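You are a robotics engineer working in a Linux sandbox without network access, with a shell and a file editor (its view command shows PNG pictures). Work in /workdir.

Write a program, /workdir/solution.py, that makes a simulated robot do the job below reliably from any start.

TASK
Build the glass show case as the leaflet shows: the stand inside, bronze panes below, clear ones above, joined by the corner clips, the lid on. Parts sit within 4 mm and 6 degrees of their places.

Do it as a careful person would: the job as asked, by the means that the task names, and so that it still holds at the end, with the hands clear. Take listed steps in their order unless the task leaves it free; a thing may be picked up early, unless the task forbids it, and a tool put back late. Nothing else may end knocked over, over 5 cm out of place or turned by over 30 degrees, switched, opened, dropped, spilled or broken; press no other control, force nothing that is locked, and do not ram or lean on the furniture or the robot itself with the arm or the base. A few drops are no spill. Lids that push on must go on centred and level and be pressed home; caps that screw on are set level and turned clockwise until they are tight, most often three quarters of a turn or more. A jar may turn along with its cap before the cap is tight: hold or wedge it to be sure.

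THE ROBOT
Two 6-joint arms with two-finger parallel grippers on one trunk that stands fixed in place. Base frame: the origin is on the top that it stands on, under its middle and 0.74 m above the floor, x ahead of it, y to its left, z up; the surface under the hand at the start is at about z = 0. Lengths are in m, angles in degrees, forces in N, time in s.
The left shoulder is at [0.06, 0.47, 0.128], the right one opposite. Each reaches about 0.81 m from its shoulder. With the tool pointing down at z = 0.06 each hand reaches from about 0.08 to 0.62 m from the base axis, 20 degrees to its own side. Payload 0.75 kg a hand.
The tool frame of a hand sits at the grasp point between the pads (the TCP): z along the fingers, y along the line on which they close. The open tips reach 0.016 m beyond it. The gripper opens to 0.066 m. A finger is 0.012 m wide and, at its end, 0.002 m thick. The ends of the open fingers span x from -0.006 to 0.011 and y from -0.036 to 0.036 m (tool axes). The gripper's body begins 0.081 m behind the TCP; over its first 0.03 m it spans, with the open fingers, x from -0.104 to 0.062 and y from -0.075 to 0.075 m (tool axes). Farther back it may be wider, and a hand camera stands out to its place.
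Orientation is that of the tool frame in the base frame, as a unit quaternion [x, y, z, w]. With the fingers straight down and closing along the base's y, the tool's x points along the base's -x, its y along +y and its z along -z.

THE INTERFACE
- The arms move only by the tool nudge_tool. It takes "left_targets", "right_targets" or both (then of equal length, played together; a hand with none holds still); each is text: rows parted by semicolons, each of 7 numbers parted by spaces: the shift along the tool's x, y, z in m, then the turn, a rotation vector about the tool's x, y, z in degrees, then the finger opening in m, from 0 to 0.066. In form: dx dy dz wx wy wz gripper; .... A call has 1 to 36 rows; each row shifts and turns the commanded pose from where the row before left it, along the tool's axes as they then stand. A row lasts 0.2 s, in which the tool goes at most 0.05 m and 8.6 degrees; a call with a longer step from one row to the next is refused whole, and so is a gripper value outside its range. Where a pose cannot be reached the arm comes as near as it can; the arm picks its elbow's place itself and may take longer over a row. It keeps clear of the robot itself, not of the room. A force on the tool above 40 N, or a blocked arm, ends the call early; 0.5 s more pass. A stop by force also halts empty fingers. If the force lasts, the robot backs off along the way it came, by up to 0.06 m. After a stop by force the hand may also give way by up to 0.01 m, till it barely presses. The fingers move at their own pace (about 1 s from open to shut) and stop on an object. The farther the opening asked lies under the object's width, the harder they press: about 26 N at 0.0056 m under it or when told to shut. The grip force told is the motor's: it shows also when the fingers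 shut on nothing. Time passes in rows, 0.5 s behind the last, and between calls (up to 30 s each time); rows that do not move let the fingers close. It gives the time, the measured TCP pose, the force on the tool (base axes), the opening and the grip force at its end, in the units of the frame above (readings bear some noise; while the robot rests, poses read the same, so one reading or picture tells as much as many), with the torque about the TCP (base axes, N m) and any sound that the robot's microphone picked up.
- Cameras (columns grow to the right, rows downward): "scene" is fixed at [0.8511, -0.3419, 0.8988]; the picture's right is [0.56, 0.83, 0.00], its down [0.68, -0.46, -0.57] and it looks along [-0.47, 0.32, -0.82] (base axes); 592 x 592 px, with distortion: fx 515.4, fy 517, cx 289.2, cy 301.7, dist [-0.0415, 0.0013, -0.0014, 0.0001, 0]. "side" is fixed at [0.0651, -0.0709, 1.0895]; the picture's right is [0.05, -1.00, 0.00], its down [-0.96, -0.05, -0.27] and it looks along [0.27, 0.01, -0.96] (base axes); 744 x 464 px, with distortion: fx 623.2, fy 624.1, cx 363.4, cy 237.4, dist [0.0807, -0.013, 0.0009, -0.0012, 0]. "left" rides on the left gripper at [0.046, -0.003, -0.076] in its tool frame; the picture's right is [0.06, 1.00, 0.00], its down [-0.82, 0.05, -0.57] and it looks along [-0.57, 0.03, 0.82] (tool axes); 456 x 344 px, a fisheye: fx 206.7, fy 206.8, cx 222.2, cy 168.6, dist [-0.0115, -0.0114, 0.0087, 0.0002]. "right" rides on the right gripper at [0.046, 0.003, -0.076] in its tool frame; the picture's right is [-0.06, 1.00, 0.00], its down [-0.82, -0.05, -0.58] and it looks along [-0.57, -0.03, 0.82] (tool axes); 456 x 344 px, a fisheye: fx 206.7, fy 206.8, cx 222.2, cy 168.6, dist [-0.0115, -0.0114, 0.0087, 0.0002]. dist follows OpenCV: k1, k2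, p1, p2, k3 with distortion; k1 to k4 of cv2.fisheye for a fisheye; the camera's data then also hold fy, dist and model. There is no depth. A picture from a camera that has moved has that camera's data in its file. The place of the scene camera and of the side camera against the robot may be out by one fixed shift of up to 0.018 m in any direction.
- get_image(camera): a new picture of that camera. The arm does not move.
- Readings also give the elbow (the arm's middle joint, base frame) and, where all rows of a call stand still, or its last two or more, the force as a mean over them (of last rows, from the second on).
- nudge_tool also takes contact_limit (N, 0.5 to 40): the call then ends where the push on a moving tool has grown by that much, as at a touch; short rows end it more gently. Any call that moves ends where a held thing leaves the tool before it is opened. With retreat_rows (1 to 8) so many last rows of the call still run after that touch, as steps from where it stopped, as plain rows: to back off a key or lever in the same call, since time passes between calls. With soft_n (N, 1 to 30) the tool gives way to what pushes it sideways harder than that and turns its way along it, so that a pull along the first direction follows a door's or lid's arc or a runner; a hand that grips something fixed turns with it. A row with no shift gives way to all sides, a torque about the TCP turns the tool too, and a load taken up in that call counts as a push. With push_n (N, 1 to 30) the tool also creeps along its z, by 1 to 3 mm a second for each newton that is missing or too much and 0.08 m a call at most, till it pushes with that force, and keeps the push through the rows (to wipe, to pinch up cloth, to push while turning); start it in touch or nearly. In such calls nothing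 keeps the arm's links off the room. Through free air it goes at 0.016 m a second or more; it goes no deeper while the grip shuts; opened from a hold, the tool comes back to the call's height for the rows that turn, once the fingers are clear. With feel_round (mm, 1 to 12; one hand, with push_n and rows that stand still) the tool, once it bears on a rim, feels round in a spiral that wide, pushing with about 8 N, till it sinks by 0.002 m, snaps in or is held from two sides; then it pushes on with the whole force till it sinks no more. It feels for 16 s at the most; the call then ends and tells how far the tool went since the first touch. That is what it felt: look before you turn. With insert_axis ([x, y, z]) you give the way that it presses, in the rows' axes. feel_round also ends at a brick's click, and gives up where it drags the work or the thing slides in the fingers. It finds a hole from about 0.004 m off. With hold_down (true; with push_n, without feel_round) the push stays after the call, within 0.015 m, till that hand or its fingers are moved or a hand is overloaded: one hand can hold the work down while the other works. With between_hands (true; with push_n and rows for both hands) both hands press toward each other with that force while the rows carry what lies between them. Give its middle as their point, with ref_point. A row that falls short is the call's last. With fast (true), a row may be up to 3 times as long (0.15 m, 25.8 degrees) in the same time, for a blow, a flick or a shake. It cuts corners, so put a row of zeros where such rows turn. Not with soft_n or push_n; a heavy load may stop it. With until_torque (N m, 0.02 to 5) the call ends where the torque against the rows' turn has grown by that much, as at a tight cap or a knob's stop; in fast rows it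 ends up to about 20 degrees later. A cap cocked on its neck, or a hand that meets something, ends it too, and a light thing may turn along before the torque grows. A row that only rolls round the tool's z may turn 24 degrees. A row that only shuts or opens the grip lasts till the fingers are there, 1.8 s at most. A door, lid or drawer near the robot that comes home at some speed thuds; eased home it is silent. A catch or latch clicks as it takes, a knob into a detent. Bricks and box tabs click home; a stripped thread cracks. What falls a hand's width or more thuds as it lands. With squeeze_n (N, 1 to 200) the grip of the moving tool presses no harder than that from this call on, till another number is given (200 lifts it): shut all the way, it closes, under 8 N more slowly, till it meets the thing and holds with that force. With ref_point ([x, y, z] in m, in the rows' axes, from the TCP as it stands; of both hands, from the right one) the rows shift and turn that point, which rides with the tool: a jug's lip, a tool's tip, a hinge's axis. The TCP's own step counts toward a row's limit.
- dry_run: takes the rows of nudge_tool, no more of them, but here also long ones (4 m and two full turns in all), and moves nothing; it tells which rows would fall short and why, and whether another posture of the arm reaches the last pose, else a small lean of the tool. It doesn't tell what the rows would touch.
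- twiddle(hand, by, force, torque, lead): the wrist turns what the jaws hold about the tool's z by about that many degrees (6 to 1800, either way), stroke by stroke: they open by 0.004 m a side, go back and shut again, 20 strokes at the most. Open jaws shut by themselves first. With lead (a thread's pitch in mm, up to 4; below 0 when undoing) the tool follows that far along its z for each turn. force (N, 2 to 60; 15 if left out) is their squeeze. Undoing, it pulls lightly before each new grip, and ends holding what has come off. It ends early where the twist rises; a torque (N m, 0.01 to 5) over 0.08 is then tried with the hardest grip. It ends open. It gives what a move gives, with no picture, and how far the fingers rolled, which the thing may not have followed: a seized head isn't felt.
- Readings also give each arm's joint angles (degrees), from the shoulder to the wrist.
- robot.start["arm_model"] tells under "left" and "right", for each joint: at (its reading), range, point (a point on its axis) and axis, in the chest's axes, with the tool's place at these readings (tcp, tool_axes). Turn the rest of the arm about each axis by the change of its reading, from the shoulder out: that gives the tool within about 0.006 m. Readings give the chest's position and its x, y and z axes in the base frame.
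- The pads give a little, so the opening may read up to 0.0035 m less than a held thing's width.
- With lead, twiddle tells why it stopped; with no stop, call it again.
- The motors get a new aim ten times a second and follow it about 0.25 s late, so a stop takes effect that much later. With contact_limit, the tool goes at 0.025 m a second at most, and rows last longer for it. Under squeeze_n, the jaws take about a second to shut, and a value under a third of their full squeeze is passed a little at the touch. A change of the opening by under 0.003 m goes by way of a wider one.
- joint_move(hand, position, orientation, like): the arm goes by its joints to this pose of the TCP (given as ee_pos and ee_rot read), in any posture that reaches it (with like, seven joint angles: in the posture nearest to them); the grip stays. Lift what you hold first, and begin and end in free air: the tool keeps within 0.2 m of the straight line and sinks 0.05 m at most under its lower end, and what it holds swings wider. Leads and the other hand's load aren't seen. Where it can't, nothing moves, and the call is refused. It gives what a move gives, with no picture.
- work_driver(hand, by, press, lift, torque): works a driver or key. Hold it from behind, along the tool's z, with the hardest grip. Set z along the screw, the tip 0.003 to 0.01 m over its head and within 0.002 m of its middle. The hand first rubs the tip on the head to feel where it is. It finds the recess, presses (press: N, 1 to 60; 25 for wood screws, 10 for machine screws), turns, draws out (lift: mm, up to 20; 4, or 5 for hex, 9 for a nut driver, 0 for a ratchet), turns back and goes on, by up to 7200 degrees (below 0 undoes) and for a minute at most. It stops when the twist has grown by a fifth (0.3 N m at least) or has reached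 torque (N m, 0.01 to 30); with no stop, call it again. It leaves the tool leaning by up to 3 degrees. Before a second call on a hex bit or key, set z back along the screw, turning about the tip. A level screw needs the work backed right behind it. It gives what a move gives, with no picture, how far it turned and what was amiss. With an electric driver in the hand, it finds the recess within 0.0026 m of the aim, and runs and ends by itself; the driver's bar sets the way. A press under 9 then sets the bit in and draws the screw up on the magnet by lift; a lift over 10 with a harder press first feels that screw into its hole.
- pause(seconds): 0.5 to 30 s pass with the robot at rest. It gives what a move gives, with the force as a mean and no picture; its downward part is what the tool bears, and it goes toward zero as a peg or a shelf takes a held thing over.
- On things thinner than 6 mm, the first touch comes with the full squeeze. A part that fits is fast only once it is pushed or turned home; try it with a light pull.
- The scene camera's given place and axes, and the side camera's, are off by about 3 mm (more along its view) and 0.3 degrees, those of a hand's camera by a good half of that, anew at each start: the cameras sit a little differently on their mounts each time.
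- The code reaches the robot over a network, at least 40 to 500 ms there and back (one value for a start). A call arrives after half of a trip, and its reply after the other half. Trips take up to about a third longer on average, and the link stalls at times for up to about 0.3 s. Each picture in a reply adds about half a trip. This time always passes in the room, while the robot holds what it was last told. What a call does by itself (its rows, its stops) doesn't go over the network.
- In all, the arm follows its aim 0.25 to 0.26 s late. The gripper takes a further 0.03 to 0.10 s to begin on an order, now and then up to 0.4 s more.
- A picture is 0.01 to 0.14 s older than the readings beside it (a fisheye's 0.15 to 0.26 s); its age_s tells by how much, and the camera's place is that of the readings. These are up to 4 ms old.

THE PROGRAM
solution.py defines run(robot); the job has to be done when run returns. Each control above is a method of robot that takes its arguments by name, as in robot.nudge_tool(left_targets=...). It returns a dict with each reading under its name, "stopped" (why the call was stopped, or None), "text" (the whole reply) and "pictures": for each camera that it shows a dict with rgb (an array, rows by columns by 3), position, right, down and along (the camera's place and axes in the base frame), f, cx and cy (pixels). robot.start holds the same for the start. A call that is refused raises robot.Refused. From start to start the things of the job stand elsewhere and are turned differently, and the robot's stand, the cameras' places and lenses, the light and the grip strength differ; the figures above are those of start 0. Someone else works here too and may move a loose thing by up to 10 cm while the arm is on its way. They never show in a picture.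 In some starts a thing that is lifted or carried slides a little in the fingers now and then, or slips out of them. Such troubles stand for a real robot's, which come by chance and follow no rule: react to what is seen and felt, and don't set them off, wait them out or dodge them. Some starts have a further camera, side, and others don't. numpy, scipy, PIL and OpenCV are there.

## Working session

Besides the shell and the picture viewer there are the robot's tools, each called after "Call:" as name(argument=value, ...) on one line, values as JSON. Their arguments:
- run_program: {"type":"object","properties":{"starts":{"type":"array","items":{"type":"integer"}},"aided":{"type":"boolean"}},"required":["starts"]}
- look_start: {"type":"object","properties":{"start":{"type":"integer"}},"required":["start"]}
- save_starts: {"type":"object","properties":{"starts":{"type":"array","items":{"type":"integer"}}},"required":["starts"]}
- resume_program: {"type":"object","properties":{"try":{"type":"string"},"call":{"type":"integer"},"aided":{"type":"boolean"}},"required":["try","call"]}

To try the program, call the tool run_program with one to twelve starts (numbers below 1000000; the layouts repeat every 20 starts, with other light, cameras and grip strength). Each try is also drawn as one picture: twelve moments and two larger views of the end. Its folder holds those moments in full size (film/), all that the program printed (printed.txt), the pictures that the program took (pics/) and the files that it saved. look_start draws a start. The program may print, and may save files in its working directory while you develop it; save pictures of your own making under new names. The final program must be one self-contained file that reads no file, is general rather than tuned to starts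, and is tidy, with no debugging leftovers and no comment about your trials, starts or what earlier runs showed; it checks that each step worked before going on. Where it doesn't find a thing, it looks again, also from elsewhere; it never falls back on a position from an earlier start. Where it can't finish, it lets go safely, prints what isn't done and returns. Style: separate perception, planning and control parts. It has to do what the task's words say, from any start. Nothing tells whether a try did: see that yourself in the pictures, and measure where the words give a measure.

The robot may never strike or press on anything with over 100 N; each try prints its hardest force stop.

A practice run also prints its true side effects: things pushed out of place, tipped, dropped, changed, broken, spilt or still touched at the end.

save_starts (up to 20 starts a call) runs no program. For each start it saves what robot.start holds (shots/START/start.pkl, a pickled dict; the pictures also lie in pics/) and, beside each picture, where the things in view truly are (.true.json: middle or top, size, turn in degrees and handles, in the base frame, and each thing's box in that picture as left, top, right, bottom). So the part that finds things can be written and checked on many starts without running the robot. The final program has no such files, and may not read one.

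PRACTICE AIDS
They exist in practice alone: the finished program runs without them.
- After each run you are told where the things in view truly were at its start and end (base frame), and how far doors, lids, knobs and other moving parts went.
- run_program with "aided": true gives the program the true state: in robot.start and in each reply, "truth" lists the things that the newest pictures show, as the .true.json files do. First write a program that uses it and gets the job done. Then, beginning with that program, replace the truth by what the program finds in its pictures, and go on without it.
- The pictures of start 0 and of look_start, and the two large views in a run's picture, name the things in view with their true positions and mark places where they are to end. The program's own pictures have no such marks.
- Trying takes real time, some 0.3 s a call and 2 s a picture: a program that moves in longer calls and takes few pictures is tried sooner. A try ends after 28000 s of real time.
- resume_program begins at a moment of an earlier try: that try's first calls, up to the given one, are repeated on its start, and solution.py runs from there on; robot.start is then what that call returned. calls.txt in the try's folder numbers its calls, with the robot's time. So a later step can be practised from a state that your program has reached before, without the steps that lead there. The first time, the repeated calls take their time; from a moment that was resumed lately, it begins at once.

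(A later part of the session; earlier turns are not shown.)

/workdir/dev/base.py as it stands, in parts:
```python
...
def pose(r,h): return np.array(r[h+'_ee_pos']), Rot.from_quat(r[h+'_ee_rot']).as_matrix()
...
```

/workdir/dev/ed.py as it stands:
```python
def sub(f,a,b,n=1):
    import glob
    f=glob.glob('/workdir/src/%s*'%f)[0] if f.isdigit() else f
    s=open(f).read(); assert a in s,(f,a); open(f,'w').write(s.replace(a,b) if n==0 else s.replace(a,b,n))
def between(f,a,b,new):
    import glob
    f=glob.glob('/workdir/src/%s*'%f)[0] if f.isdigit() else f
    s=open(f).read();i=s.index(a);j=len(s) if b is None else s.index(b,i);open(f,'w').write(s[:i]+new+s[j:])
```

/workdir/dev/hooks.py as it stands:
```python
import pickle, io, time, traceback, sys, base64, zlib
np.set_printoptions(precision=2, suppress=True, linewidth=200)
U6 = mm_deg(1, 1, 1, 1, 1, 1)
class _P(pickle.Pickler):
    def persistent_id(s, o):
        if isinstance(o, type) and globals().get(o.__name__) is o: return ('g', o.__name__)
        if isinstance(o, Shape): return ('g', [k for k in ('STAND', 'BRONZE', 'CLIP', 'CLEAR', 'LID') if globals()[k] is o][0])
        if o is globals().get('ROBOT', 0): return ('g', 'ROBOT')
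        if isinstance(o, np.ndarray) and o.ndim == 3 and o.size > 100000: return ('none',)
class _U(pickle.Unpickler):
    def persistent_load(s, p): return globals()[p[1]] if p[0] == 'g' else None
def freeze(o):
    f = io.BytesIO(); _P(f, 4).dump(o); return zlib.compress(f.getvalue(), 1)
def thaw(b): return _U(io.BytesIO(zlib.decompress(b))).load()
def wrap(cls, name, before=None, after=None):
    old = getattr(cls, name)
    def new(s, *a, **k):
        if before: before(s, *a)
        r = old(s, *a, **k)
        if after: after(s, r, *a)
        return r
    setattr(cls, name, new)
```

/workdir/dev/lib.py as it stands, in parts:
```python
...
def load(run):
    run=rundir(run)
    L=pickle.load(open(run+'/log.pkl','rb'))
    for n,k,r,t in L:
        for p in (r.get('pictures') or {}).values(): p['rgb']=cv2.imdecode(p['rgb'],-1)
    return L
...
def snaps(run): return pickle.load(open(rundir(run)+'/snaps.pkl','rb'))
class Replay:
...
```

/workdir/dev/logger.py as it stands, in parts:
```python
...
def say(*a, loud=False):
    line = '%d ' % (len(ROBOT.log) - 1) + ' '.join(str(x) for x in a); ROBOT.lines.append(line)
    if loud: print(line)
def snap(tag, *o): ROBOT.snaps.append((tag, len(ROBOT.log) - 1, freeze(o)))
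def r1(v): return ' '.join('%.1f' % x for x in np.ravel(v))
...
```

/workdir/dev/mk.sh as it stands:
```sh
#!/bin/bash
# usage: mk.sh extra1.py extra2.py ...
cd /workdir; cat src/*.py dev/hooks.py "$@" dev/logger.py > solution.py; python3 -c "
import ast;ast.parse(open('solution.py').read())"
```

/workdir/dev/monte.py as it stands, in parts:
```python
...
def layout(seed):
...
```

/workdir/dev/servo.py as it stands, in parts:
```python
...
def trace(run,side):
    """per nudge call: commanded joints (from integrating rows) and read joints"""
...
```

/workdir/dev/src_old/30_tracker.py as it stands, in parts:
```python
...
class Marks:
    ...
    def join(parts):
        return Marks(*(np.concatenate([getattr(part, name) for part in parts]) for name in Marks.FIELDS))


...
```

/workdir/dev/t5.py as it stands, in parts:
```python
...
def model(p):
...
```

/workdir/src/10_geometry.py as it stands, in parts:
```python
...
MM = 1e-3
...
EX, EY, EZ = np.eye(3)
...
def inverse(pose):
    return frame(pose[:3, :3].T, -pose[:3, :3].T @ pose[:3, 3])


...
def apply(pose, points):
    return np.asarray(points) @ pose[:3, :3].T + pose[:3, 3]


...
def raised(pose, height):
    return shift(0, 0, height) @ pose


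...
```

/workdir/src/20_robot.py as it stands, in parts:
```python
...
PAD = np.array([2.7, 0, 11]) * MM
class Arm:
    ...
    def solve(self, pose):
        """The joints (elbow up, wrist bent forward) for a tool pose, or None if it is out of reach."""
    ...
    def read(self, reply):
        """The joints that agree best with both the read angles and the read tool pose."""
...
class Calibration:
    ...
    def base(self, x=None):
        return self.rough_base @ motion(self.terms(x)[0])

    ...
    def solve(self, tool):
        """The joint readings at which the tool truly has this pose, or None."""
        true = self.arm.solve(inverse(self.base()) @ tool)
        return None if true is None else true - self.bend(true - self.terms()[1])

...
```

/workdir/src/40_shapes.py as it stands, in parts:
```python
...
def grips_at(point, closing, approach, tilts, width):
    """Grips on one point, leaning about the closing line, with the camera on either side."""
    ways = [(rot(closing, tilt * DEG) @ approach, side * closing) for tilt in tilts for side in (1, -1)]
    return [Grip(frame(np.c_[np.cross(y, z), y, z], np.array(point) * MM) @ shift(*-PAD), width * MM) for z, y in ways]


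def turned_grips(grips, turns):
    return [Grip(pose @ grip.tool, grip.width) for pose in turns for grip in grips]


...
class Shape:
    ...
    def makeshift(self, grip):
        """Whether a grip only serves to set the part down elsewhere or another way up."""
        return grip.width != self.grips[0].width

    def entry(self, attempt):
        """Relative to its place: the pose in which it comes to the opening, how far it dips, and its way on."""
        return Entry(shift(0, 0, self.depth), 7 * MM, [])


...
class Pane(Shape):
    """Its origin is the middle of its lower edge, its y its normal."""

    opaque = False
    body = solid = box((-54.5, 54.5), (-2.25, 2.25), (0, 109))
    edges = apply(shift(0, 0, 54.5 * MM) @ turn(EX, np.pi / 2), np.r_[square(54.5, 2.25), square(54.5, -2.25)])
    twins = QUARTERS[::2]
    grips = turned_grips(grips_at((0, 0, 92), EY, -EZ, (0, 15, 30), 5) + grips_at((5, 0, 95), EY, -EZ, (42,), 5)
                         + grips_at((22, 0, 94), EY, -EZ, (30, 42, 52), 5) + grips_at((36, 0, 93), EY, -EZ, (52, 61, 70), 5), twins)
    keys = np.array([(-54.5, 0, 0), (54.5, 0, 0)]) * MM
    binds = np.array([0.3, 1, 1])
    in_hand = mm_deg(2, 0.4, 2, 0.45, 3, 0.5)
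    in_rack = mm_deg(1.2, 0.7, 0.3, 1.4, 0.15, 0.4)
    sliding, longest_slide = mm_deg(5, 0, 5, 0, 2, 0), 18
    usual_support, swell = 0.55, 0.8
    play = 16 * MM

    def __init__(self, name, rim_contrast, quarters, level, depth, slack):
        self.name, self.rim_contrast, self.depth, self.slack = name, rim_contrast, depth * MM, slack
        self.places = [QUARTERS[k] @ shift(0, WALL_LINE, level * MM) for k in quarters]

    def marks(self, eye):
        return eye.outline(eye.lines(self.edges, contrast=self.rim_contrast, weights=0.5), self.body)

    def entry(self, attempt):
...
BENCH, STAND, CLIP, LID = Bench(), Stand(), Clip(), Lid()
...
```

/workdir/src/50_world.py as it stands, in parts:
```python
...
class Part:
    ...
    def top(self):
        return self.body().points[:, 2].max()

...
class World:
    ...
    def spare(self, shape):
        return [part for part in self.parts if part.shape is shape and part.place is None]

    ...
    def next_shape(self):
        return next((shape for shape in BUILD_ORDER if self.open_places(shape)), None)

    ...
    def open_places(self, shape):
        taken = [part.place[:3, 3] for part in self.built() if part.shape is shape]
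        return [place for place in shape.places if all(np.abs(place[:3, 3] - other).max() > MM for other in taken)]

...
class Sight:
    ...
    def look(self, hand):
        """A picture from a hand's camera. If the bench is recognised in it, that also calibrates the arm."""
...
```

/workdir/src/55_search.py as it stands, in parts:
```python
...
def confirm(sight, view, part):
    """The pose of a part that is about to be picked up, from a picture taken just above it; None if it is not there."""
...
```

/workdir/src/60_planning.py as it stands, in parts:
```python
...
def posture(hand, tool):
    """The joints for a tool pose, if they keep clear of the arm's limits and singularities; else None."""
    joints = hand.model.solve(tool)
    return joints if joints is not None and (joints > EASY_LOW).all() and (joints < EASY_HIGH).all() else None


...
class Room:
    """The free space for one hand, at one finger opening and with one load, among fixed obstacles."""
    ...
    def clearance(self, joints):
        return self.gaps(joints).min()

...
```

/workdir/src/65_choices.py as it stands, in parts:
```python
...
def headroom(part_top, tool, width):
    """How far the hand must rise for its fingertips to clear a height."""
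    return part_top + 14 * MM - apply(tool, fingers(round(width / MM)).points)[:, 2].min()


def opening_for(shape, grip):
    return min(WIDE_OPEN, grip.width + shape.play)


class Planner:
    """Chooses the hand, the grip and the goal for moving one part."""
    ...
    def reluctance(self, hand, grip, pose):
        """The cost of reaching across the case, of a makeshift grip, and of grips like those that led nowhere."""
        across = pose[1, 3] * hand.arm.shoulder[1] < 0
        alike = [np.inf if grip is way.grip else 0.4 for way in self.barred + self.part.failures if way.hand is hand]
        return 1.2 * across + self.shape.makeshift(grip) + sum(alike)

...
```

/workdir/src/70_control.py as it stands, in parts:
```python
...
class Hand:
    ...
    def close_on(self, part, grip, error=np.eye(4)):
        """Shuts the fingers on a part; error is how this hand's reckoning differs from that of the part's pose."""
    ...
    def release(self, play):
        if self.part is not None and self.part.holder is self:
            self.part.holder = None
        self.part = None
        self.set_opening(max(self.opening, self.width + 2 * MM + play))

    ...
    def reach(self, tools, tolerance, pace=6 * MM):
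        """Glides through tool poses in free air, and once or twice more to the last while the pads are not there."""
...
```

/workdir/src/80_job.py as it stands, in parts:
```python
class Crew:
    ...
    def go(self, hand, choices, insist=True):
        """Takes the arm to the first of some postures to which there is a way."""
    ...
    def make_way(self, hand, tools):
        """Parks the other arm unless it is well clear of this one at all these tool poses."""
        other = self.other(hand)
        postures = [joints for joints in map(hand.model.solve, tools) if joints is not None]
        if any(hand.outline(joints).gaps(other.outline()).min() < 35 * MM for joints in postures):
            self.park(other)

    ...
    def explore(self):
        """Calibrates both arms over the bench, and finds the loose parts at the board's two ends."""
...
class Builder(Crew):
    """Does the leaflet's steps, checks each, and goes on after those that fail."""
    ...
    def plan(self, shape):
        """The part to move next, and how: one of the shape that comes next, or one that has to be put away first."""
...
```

View /workdir/v/a.png

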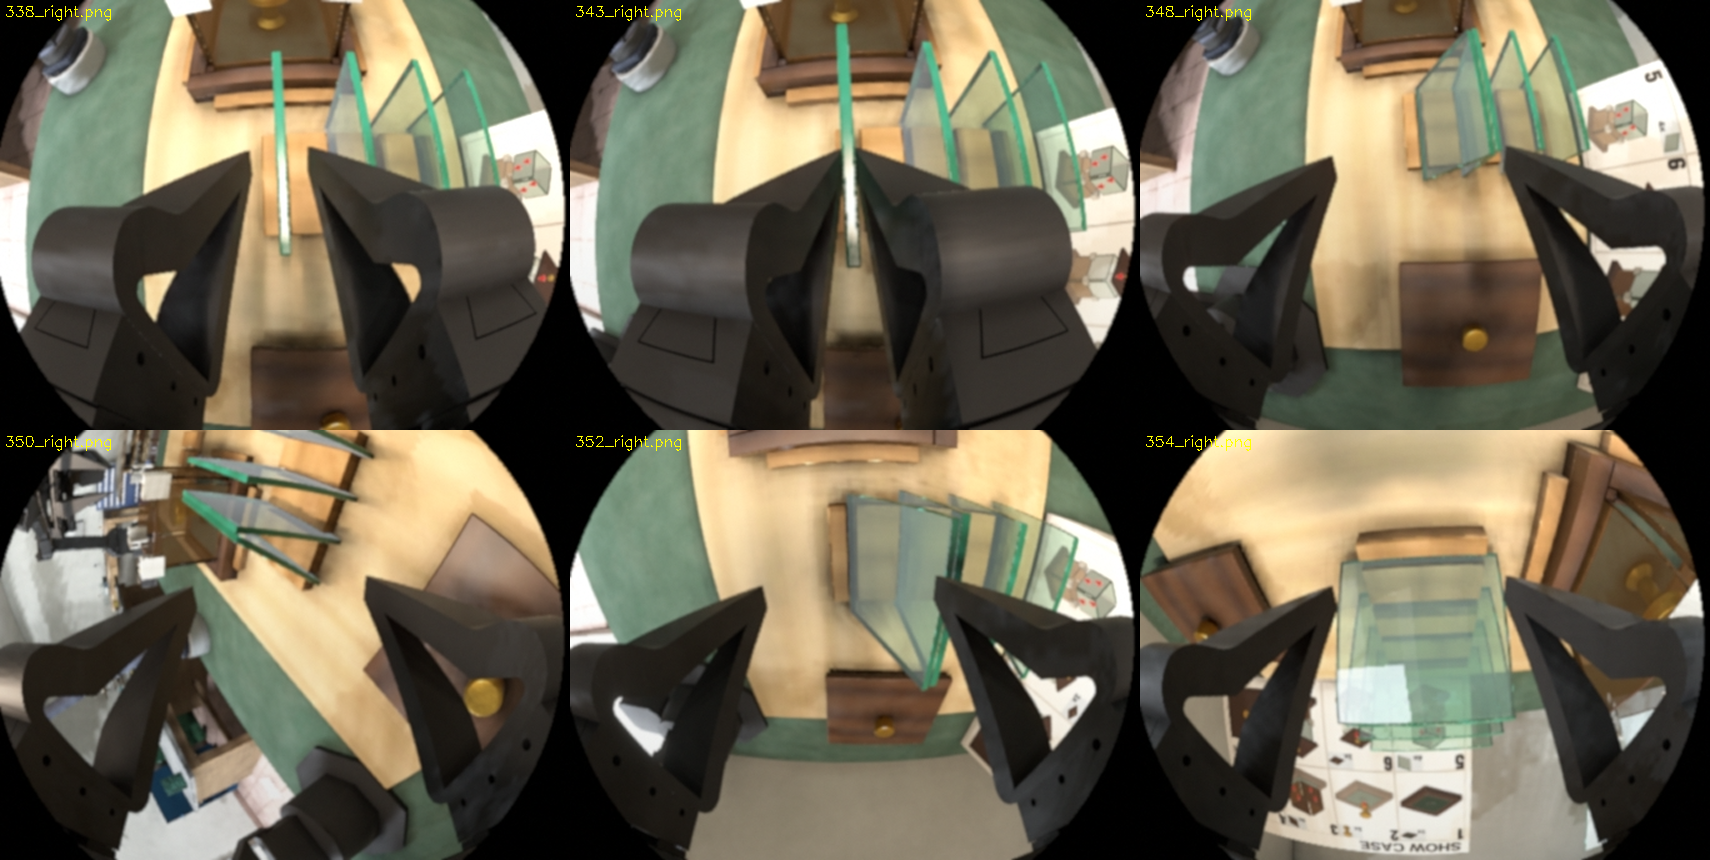

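```bash
cd /workdir; cat dev/holdjumps.py
```

```text
# usage: holdjumps.py glob : surveys in which the hold jumped; redone with the present code
exec(open('dev/lib.py').read())
TR={'stand':'display stand','clip':'corner clip','lid':'case lid'}
CEN={'stand':(0,0,.034),'clip':(.009,.009,0),'lid':(0,0,.0215)}
for d in sorted(glob.glob('runs/'+sys.argv[1])):
    want=[];prev=np.zeros(6)
    for l in open(d+'/trace.txt'):
        w=l.split()
        if w[1]=='FETCH': prev=np.zeros(6)
        if w[1]=='hold':
            h=np.array(w[2:],float)
            if np.linalg.norm((h-prev)[:3])>3.5 or abs(h-prev)[4]>6: want.append(int(w[0]))
            prev=h
    if not want: continue
    L=load(d);pl=np.array([t for l in L for t in (l[2].get('truth') or []) if t['name']=='case plinth'][0]['centre'])*(1,1,0);last=None
    for tag,i,b in snaps(d):
        if tag!='measure' or i==last or i not in want: continue
        ROBOT=Replay(L,i);S,views,guesses,*rest=thaw(b);p=next(iter(guesses));last=i
        if p.holder is None: continue
        for v in views: refill(v,L)
        T=[t for v in views for t in (L[v.index][2].get('truth') or []) if t['name']==TR.get(p.shape.name,p.shape.name)]
        err=lambda pose:min([np.linalg.norm(np.array(t['centre'])-pl-apply(pose,CEN.get(p.shape.name,(0,0,.0545)))) for t in T],default=np.nan)/MM
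        others={q:g for q,g in guesses.items() if q is not p};e0=err(guesses[p][0]);f0=S.measure(views,guesses,*rest)[p];f1=measure_in_hand(S,views,p.holder,others)[p]
        print(d[-3:],i,p.shape.name,len(views),'err prior %.0f plain %.0f new %.0f'%(e0,err(f0.pose),err(f1.pose)),'sup %.2f %.2f'%(f0.support,f1.support),flush=True)
```

```bash
cd /workdir; for d in runs/01[89]_* runs/02[01]_*; do awk -v d=${d##*start} '$2=="FETCH"{f=$3" "$4; c=$1; p0=0;p2=0;p4=0;k=0} $2=="hold"{k++; dx=$3-p0; dz=$5-p2; if (dx*dx+dz*dz>25 || ($7-p4)^2>64) print d,c,$1,"k"k,f,"->",$3,$5,$7; p0=$3;p2=$5;p4=$7} /TROUBLE.*(slipped|left the tool|badly)/{print d,c,$1,f,"TROUBLE",$4,$5,$6,$7,$8}' $d/trace.txt; done | grep pane
```

```text
302 368 374 k1 clear pane -> -0.1 -5.3 2.7
302 395 419 k3 clear pane -> -2.1 -1.9 -3.0
305 111 124 k2 bronze pane -> -2.4 5.4 -0.4
308 156 162 k1 bronze pane -> 2.2 4.4 -43.5
308 156 164 bronze pane TROUBLE right arm: stopped in row
312 275 283 k1 clear pane -> 0.9 -6.3 2.4
325 313 319 k1 clear pane -> 5.1 -3.7 2.6
325 313 404 k16 clear pane -> -8.7 -1.3 -12.5
327 279 294 k3 clear pane -> 0.9 -0.5 -0.5
328 141 166 k5 bronze pane -> 2.7 4.0 1.4
331 120 127 bronze pane TROUBLE bronze pane slipped out of
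331 402 408 k1 clear pane -> 1.9 -5.3 2.5
333 427 442 k3 clear pane -> -0.5 5.7 1.7
334 286 292 k1 clear pane -> 4.1 -3.1 2.3
334 286 329 k7 clear pane -> 9.3 -7.9 -7.3
334 286 341 k9 clear pane -> 3.3 -2.5 -8.5
336 83 89 bronze pane TROUBLE bronze pane slipped out of
337 277 292 k3 clear pane -> -0.1 -0.4 -0.8
338 421 435 k3 clear pane -> -1.2 -1.4 0.0
340 78 94 k2 bronze pane -> -4.9 6.8 -0.5
340 136 159 k3 bronze pane -> 7.2 2.5 -0.6
340 136 162 k4 bronze pane -> -0.3 -0.0 2.6
340 136 165 k5 bronze pane -> 7.2 1.8 1.7
340 136 168 k6 bronze pane -> 12.4 2.6 2.3
340 172 184 k1 bronze pane -> 6.2 4.8 1.3
340 424 429 clear pane TROUBLE clear pane slipped out of
341 97 119 k3 bronze pane -> -6.0 10.1 -0.0
346 151 195 k6 bronze pane -> -0.4 10.2 1.9
346 151 198 k7 bronze pane -> -1.8 -2.0 1.5
346 410 429 k2 clear pane -> 10.1 11.6 12.2
346 410 434 k3 clear pane -> 4.9 11.1 -3.4
346 410 438 k4 clear pane -> -0.4 0.4 -1.9
346 410 449 k7 clear pane -> 11.8 3.6 0.8
346 457 475 k1 clear pane -> 9.7 -9.1 3.1
348 72 89 k2 bronze pane -> -2.2 12.7 3.9
348 72 99 k4 bronze pane -> -2.8 26.4 5.6
348 72 104 k5 bronze pane -> -0.5 19.0 2.3
348 72 107 k6 bronze pane -> -0.2 6.3 1.8
348 72 110 k7 bronze pane -> 2.6 15.5 -1.4
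348 72 119 k9 bronze pane -> 4.7 29.2 -4.1
348 72 126 k10 bronze pane -> 1.0 40.5 -8.0
348 72 131 k11 bronze pane -> 0.2 39.8 2.5
348 72 134 k12 bronze pane -> 0.0 30.7 1.8
348 72 139 k13 bronze pane -> -0.4 13.9 0.5
348 72 145 k14 bronze pane -> 0.1 3.1 1.9
349 104 128 k3 bronze pane -> -4.1 5.7 -0.1
352 360 365 clear pane TROUBLE clear pane slipped out of
354 91 104 k1 bronze pane -> 1.5 7.9 0.7
362 134 153 k2 bronze pane -> -9.2 16.4 -0.8
362 471 480 clear pane TROUBLE right arm: stopped in row
368 140 237 k16 bronze pane -> -2.6 18.2 6.1
368 386 397 clear pane TROUBLE right arm: stopped in row
371 367 385 k2 clear pane -> 0.0 6.6 -0.1
373 76 89 k1 bronze pane -> 1.5 5.1 0.3
373 417 429 k1 clear pane -> -0.6 6.5 0.0
375 270 283 k1 clear pane -> -2.1 5.8 -2.8
```

```bash
cd /workdir; cat > dev/slides.py <<'E'
# true slides of held things between calls, along gravity
exec(open('dev/lib.py').read())
for d in sorted(glob.glob('runs/'+sys.argv[1])):
    L=load(d);pl=np.array([t for l in L for t in (l[2].get('truth') or []) if t['name']=='case plinth'][0]['centre'])*(1,1,0)
    ROBOT=Replay(L,0);b=[b for tag,i,b in snaps(d) if tag=='advance'];B=thaw(b[len(b)//2])[0]
    tr={};
    for l in open(d+'/trace.txt'):
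        w=l.split()
        if w[1] in('moved','stroked,','lined'): tr[int(w[0])]=' '.join(w[1:4]+w[-1:])
    for h in B.hands:
        prev=None;age=0
        for i,l in enumerate(L):
            r=l[2]
            if l[0]!='nudge_tool' or not r.get('truth'): continue
            w=r[h.side+'_width'];ff=r[h.side+'_finger_force']
            tool=h.model.tool(h.arm.read(r));pad=apply(tool,PAD)
            T=[(np.linalg.norm(np.array(t['centre'])-pl-pad),t) for t in r['truth'] if t['name'] in('bronze pane','clear pane','corner clip','display stand','case lid')]
            if ff<8 or not T: prev=None;continue
            if prev is None:
                _,t=min(T,key=lambda x:x[0]);prev=(t['name'],apply(inverse(tool),np.array(t['centre'])-pl),pad,r['clock']);t0=r['clock'];z0=pad[2];continue
            C=[np.array(t['centre'])-pl for _,t in T if t['name']==prev[0]]
            exp=apply(tool,prev[1])
            if not C: continue
            c=min(C,key=lambda c:np.linalg.norm(c-exp));e=(c-exp)/MM
            if e[2]<-4.5 and e[2]>-45 and np.hypot(*e[:2])<25 or w<.001:
                print(d[-3:],i,h.side[0],prev[0],'moved',e.round(),'w %.1f'%(w/MM),'after %.0fs'%(r['clock']-t0),tr.get(i,''))
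            prev=None if w<.001 else (prev[0],apply(inverse(tool),c),pad,r['clock'])
E
(timeout 550 python3 dev/slides.py '01[89]_*' > /tmp/s0.txt &); timeout 550 python3 dev/slides.py '02[01]_*' > /tmp/s1.txt; sleep 15; cat /tmp/s0.txt /tmp/s1.txt | grep -v "contact$" | cut -c1-120 | awk '{print}' | head -90
```

```text
303 144 l bronze pane moved [-0.  0. -5.] w 4.3 after 20s moved l 18 -0.2
305 120 l bronze pane moved [ 0.  0. -6.] w 4.3 after 8s moved l 4 -0.3
308 132 l bronze pane moved [ 1. -0. -5.] w 4.7 after 2s moved l 5 -0.2
308 161 l bronze pane moved [  3.  -1. -34.] w 0.0 after 2s moved l 5 -0.0
308 427 l corner clip moved [   2. -104.    7.] w 0.0 after 13s 
310 152 l bronze pane moved [ 0. -0. -7.] w 4.5 after 20s moved l 15 0.0
310 63 r bronze pane moved [-2.  0. -5.] w 4.4 after 10s moved r 4 0.0
310 370 r clear pane moved [-1.  1. -5.] w 4.4 after 9s moved r 22 0.0
325 320 r clear pane moved [  1.  -8. -20.] w 4.3 after 8s moved l 21 0.1
328 276 l corner clip moved [   1. -103.    3.] w 0.0 after 18s 
331 29 l display stand moved [  31.   34. -125.] w 0.0 after 7s 
331 127 l bronze pane moved [ -4.   3. -34.] w 0.0 after 2s 
333 81 l bronze pane moved [ 1. -1. -6.] w 4.4 after 22s 
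333 152 l bronze pane moved [ 1. -0. -5.] w 4.5 after 18s moved l 15 -0.3
333 434 r clear pane moved [ 1.  1. -6.] w 4.5 after 13s 
336 89 r bronze pane moved [ -1. -14. -42.] w 0.0 after 2s 
340 429 r clear pane moved [ -4.  -9. -36.] w 0.1 after 2s 
345 56 r bronze pane moved [-2.  1. -5.] w 4.4 after 7s moved r 18 -0.0
345 445 r case lid moved [ 1.  1. -6.] w 24.4 after 9s moved r 21 0.1
348 79 l bronze pane moved [ 1.  2. -5.] w 4.4 after 13s moved l 24 0.0
348 351 l corner clip moved [ 1.  2. -6.] w 27.7 after 11s moved l 30 0.4
349 439 r case lid moved [ -30.  -75. -170.] w 0.1 after 8s 
350 27 l display stand moved [ -3.   2. -35.] w 0.1 after 3s 
352 365 r clear pane moved [  3.  -4. -36.] w 0.1 after 2s 
354 99 l bronze pane moved [ 0.  0. -7.] w 4.2 after 2s moved l 5 -0.0
362 476 r clear pane moved [  0.  -0. -22.] w 4.2 after 2s moved r 5 -0.3
362 478 r clear pane moved [-46.  52. -88.] w 0.0 after 13s 
368 229 l bronze pane moved [ 0.  0. -6.] w 4.2 after 173s 
368 395 r clear pane moved [  74.   -6. -138.] w 0.1 after 14s 
371 375 r clear pane moved [-0.  0. -7.] w 4.5 after 9s moved r 18 -0.1
371 481 r case lid moved [ -18.  -79. -170.] w 0.0 after 7s 
373 425 r clear pane moved [ 0.  1. -7.] w 4.4 after 12s moved r 34 0.5
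375 280 r clear pane moved [-0. -1. -7.] w 4.6 after 26s moved r 62 -0.2
375 338 r clear pane moved [-1. -0. -5.] w 4.1 after 8s moved r 15 0.2
382 328 r clear pane moved [ 3.  1. -5.] w 4.4 after 21s moved r 53 -0.2
```

```bash
cd /workdir; cp -r src dev/src_v8; cat > dev/paneplan.py <<'E'
src=open('dev/monte.py').read().split("if __name__")[0];exec(src)
def g2(g):
    p=apply(g.tool,PAD)/MM;return '(%d,%d) %d%s'%(abs(round(p[0])),round(p[2]),round(np.degrees(np.arccos(-g.tool[2,2]))),'+' if g.tool[2,0]>0 else '-')
for seed in map(int,sys.argv[1:]):
    B=layout(seed);print('plinth',-B.world.base[:2,3])
    while (shape:=B.world.next_shape()) is not LID:
        if shape.rests:
            p=B.world.spare(shape)[0];p.pose=p.place=B.world.open_places(shape)[0];continue
        p,t=B.plan(shape);h,g=(t.passing.giver,t.passing.grip) if t.passing else (t.hand,t.grip);P=Planner(B.world,B.hands,p)
        cl=[Room(hh,P.obstacles,opening_for(shape,gg)).clearance(hh.model.solve(q@gg.tool))/MM for hh,gg,q in((h,g,p.pose),(t.hand,t.grip,t.goal))]
        print('  ',shape.name,(p.pose[:2,3]/MM).round(),'->',(t.goal[:2,3]/MM).round(),h.side,g2(g),('then '+t.hand.side+' '+g2(t.grip)) if t.passing else '','cost %.1f'%t.cost,'clear %.0f %.0f'%tuple(cl),flush=True)
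        p.pose=p.place=t.goal;p.racked=False
E
python3 dev/paneplan.py 0 1 2
```

```text
plinth [0.3 0. ]
   bronze pane [ 47. 175.] -> [ -0. -61.] left (22,94) 42-  cost 1.0 clear 10 25
   bronze pane [131. 175.] -> [ 0. 61.] left (0,92) 0-  cost 0.1 clear 16 31
   bronze pane [  5. 175.] -> [61. -0.] left (0,92) 15+  cost 0.1 clear 36 28
   bronze pane [ 89. 175.] -> [-61.   0.] left (0,92) 0-  cost 0.0 clear 39 31
   clear pane [   5. -175.] -> [ -0. -61.] right (0,92) 15+  cost 0.2 clear 11 30
   clear pane [ 131. -175.] -> [61. -0.] right (22,94) 30-  cost 0.5 clear 11 11
   clear pane [  47. -175.] -> [-61.   0.] right (0,92) 15-  cost 0.3 clear 11 31
   clear pane [  89. -175.] -> [ 0. 61.] right (36,93) 52- then left (0,92) 15+ cost 2.5 clear 42 28
plinth [ 0.3  -0.05]
   bronze pane [  5. 175.] -> [ -0. -61.] right (22,94) 30-  cost 1.4 clear 11 35
   bronze pane [ 47. 175.] -> [ 0. 61.] left (0,92) 0-  cost 0.1 clear 16 31
   bronze pane [ 89. 175.] -> [61. -0.] left (22,94) 30-  cost 0.5 clear 11 11
   bronze pane [131. 175.] -> [-61.   0.] left (0,92) 15-  cost 0.1 clear 39 31
   clear pane [ 131. -175.] -> [ 0. 61.] right (22,94) 42-  cost 1.1 clear 10 32
   clear pane [  47. -175.] -> [ -0. -61.] right (0,92) 0-  cost 0.1 clear 16 35
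   clear pane [   5. -175.] -> [61. -0.] right (0,92) 30+  cost 0.4 clear 36 15
   clear pane [  89. -175.] -> [-61.   0.] right (0,92) 15-  cost 0.1 clear 26 31
plinth [ 0.26 -0.05]
   bronze pane [  5. 175.] -> [ -0. -61.] right (22,94) 30-  cost 1.1 clear 11 35
   bronze pane [ 47. 175.] -> [ 0. 61.] left (0,92) 0-  cost 0.1 clear 16 31
   bronze pane [ 89. 175.] -> [61. -0.] left (0,92) 15+  cost 0.5 clear 11 28
   bronze pane [131. 175.] -> [-61.   0.] left (0,92) 15-  cost 0.1 clear 40 31
   clear pane [ 131. -175.] -> [ 0. 61.] right (22,94) 30-  cost 0.9 clear 11 19
   clear pane [  47. -175.] -> [ -0. -61.] right (0,92) 0-  cost 0.1 clear 16 36
   clear pane [  89. -175.] -> [61. -0.] right (0,92) 15+  cost 0.1 clear 36 28
   clear pane [   5. -175.] -> [-61.   0.] right (0,92) 0-  cost 0.1 clear 40 39
```

```bash
cd /workdir; for d in runs/02[01]_*; do awk '$2=="FETCH"{p=($4=="pane");k=0} $2=="meas"&&p&&k==0{k=1;print "a",last;next} $2=="moved"{last=$6; if(p&&k==1){print "b",$6;k=2}}' $d/trace.txt; done | python3 -c "
import sys,numpy as np
R=[l.split() for l in sys.stdin]
for k in 'ab':
    v=np.abs([float(r[1]) for r in R if r[0]==k]);print(k,len(v),np.percentile(v,[50,90,99,100]))"
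python3 - <<'E'
exec(open('dev/ed.py').read())
between('40','    grips = turned_grips(grips_at((0, 0, 92)','    keys = np.array([(-54.5','''    grips = turned_grips(grips_at((0, 0, 77), EY, -EZ, (0, 12, 24), 5) + grips_at((22, 0, 77), EY, -EZ, (20, 30, 42), 5)
                         + grips_at((0, 0, 92), EY, -EZ, (0, 15, 30), 5) + grips_at((5, 0, 95), EY, -EZ, (42,), 5)
                         + grips_at((22, 0, 94), EY, -EZ, (30, 42, 52), 5) + grips_at((36, 0, 93), EY, -EZ, (52, 61, 70), 5), twins)
''')
sub('40','''    usual_support, swell = 0.55, 0.8
    play = 16 * MM
''','''    usual_support, swell = 0.55, 0.8
    play = 12 * MM
''')
sub('40','''    def entry(self, attempt):
        """Relative to its place''','''    def drawback(self, grip):
        return float(self.makeshift(grip))

    def entry(self, attempt):
        """Relative to its place''')
sub('40','''    def entry(self, attempt):
        """It goes in with one corner first''','''    def drawback(self, grip):
        """Held near its upper edge, it leaves the fingers after a short slide."""
        return 1.5 * (apply(grip.tool, PAD)[2] > 85 * MM)

    def entry(self, attempt):
        """It goes in with one corner first''')
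sub('65','1.2 * across + self.shape.makeshift(grip)','1.2 * across + self.shape.drawback(grip)')
sub('65','of a makeshift grip, and','of a poor grip, and')
E
python3 dev/paneplan.py 0 1 2
```

```text
a 186 [0.7  1.6  2.79 3.8 ]
b 186 [0.7   1.5   2.315 2.5  ]
plinth [0.3 0. ]
   bronze pane [131. 175.] -> [ -0. -61.] left (22,77) 30+  cost 0.8 clear 8 31
   bronze pane [ 89. 175.] -> [ 0. 61.] left (0,77) 0-  cost 0.1 clear 12 27
   bronze pane [  5. 175.] -> [61. -0.] left (0,77) 12+  cost 0.3 clear 8 21
   bronze pane [ 47. 175.] -> [-61.   0.] left (0,77) 0-  cost 0.0 clear 39 27
   clear pane [  89. -175.] -> [ -0. -61.] right (0,77) 12+  cost 0.3 clear 8 37
   clear pane [ 131. -175.] -> [61. -0.] right (0,77) 24+  cost 0.7 clear 35 10
   clear pane [   5. -175.] -> [-61.   0.] right (0,77) 12-  cost 0.4 clear 8 20
   clear pane [  47. -175.] -> [ 0. 61.] right (22,77) 30+ then left (22,94) 30- cost 3.3 clear 44 11
plinth [ 0.3  -0.05]
   bronze pane [  5. 175.] -> [ -0. -61.] right (22,77) 30-  cost 1.5 clear 7 31
   bronze pane [ 89. 175.] -> [ 0. 61.] left (0,77) 0-  cost 0.1 clear 12 27
   bronze pane [131. 175.] -> [61. -0.] left (0,77) 24+  cost 0.4 clear 35 10
   bronze pane [ 47. 175.] -> [-61.   0.] left (0,77) 12-  cost 0.1 clear 41 20
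   clear pane [  89. -175.] -> [ 0. 61.] right (22,77) 42-  cost 1.2 clear 6 36
   clear pane [   5. -175.] -> [ -0. -61.] right (0,77) 0-  cost 0.1 clear 12 37
   clear pane [  47. -175.] -> [61. -0.] right (0,77) 24+  cost 0.4 clear 35 10
   clear pane [ 131. -175.] -> [-61.   0.] right (0,77) 12-  cost 0.1 clear 34 20
plinth [ 0.26 -0.05]
   bronze pane [  5. 175.] -> [ -0. -61.] right (22,77) 20-  cost 1.2 clear 9 30
   bronze pane [131. 175.] -> [ 0. 61.] left (0,77) 0-  cost 0.1 clear 12 27
   bronze pane [ 89. 175.] -> [61. -0.] left (22,77) 20-  cost 0.6 clear 9 7
   bronze pane [ 47. 175.] -> [-61.   0.] left (0,77) 12-  cost 0.1 clear 41 20
   clear pane [  89. -175.] -> [ 0. 61.] right (22,77) 30-  cost 0.8 clear 7 24
   clear pane [   5. -175.] -> [ -0. -61.] right (0,77) 0-  cost 0.1 clear 12 37
   clear pane [  47. -175.] -> [61. -0.] right (0,77) 12+  cost 0.1 clear 38 21
   clear pane [ 131. -175.] -> [-61.   0.] right (0,77) 0-  cost 0.1 clear 39 31
```

```bash
cd /workdir; cat > dev/x_depth.py <<'E'
def _build(self):
    self.explore()
    rng = np.random.default_rng(int(abs(ROBOT.start['left_ee_pos'][0]) * 1e4))
    for index, wanted in ((0, ((0, 77), 12)), (2, ((22, 77), 30)), (3, ((0, 77), 0)), (5, ((22, 77), 42)), (4, ((0, 77), 24)), (6, ((0, 77), 0))):
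        part = self.world.parts[index]
        hand = self.hands[index // 4]
        P = Planner(self.world, self.hands, part)
        holds = [g for c, h, g in P.holds() if h is hand and abs(abs(apply(g.tool, PAD)[0]) / MM - wanted[0][0]) < 1 and abs(apply(g.tool, PAD)[2] / MM - 77) < 1
                 and abs(np.degrees(np.arccos(-g.tool[2, 2])) - wanted[1]) < 1]
        if not holds: continue
        grip = holds[rng.integers(len(holds))]
        hand.opening = opening_for(part.shape, grip)
        rise = headroom(part.top(), part.pose @ grip.tool, hand.opening)
        self.make_way(hand, [raised(part.pose @ grip.tool, height) for height in (0, 0.06)])
        self.go(hand, [posture(hand, raised(part.pose @ grip.tool, rise))])
        pose = confirm(self.sight, self.sight.look(hand), part); part.pose = pose; tool = pose @ grip.tool
        self.world.untouched.discard(part)
        for s in (28, 19, 10, 0):
            hand.reach([raised(tool, s * MM)], 2 * MM)
            hand.close_on(part, grip)
            view = self.sight.look(hand)
            snap('depth', self.sight, view, hand, pose); say('DEPTH', s, r1(hand.hold[:3, 3] / MM))
            hand.release(0); part.pose = pose; part.racked = True
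        hand.reach([raised(tool, rise)], 6 * MM, 7 * MM)
Builder.build = _build
E
dev/mk.sh dev/x_depth.py
```

```text
(no output)
```

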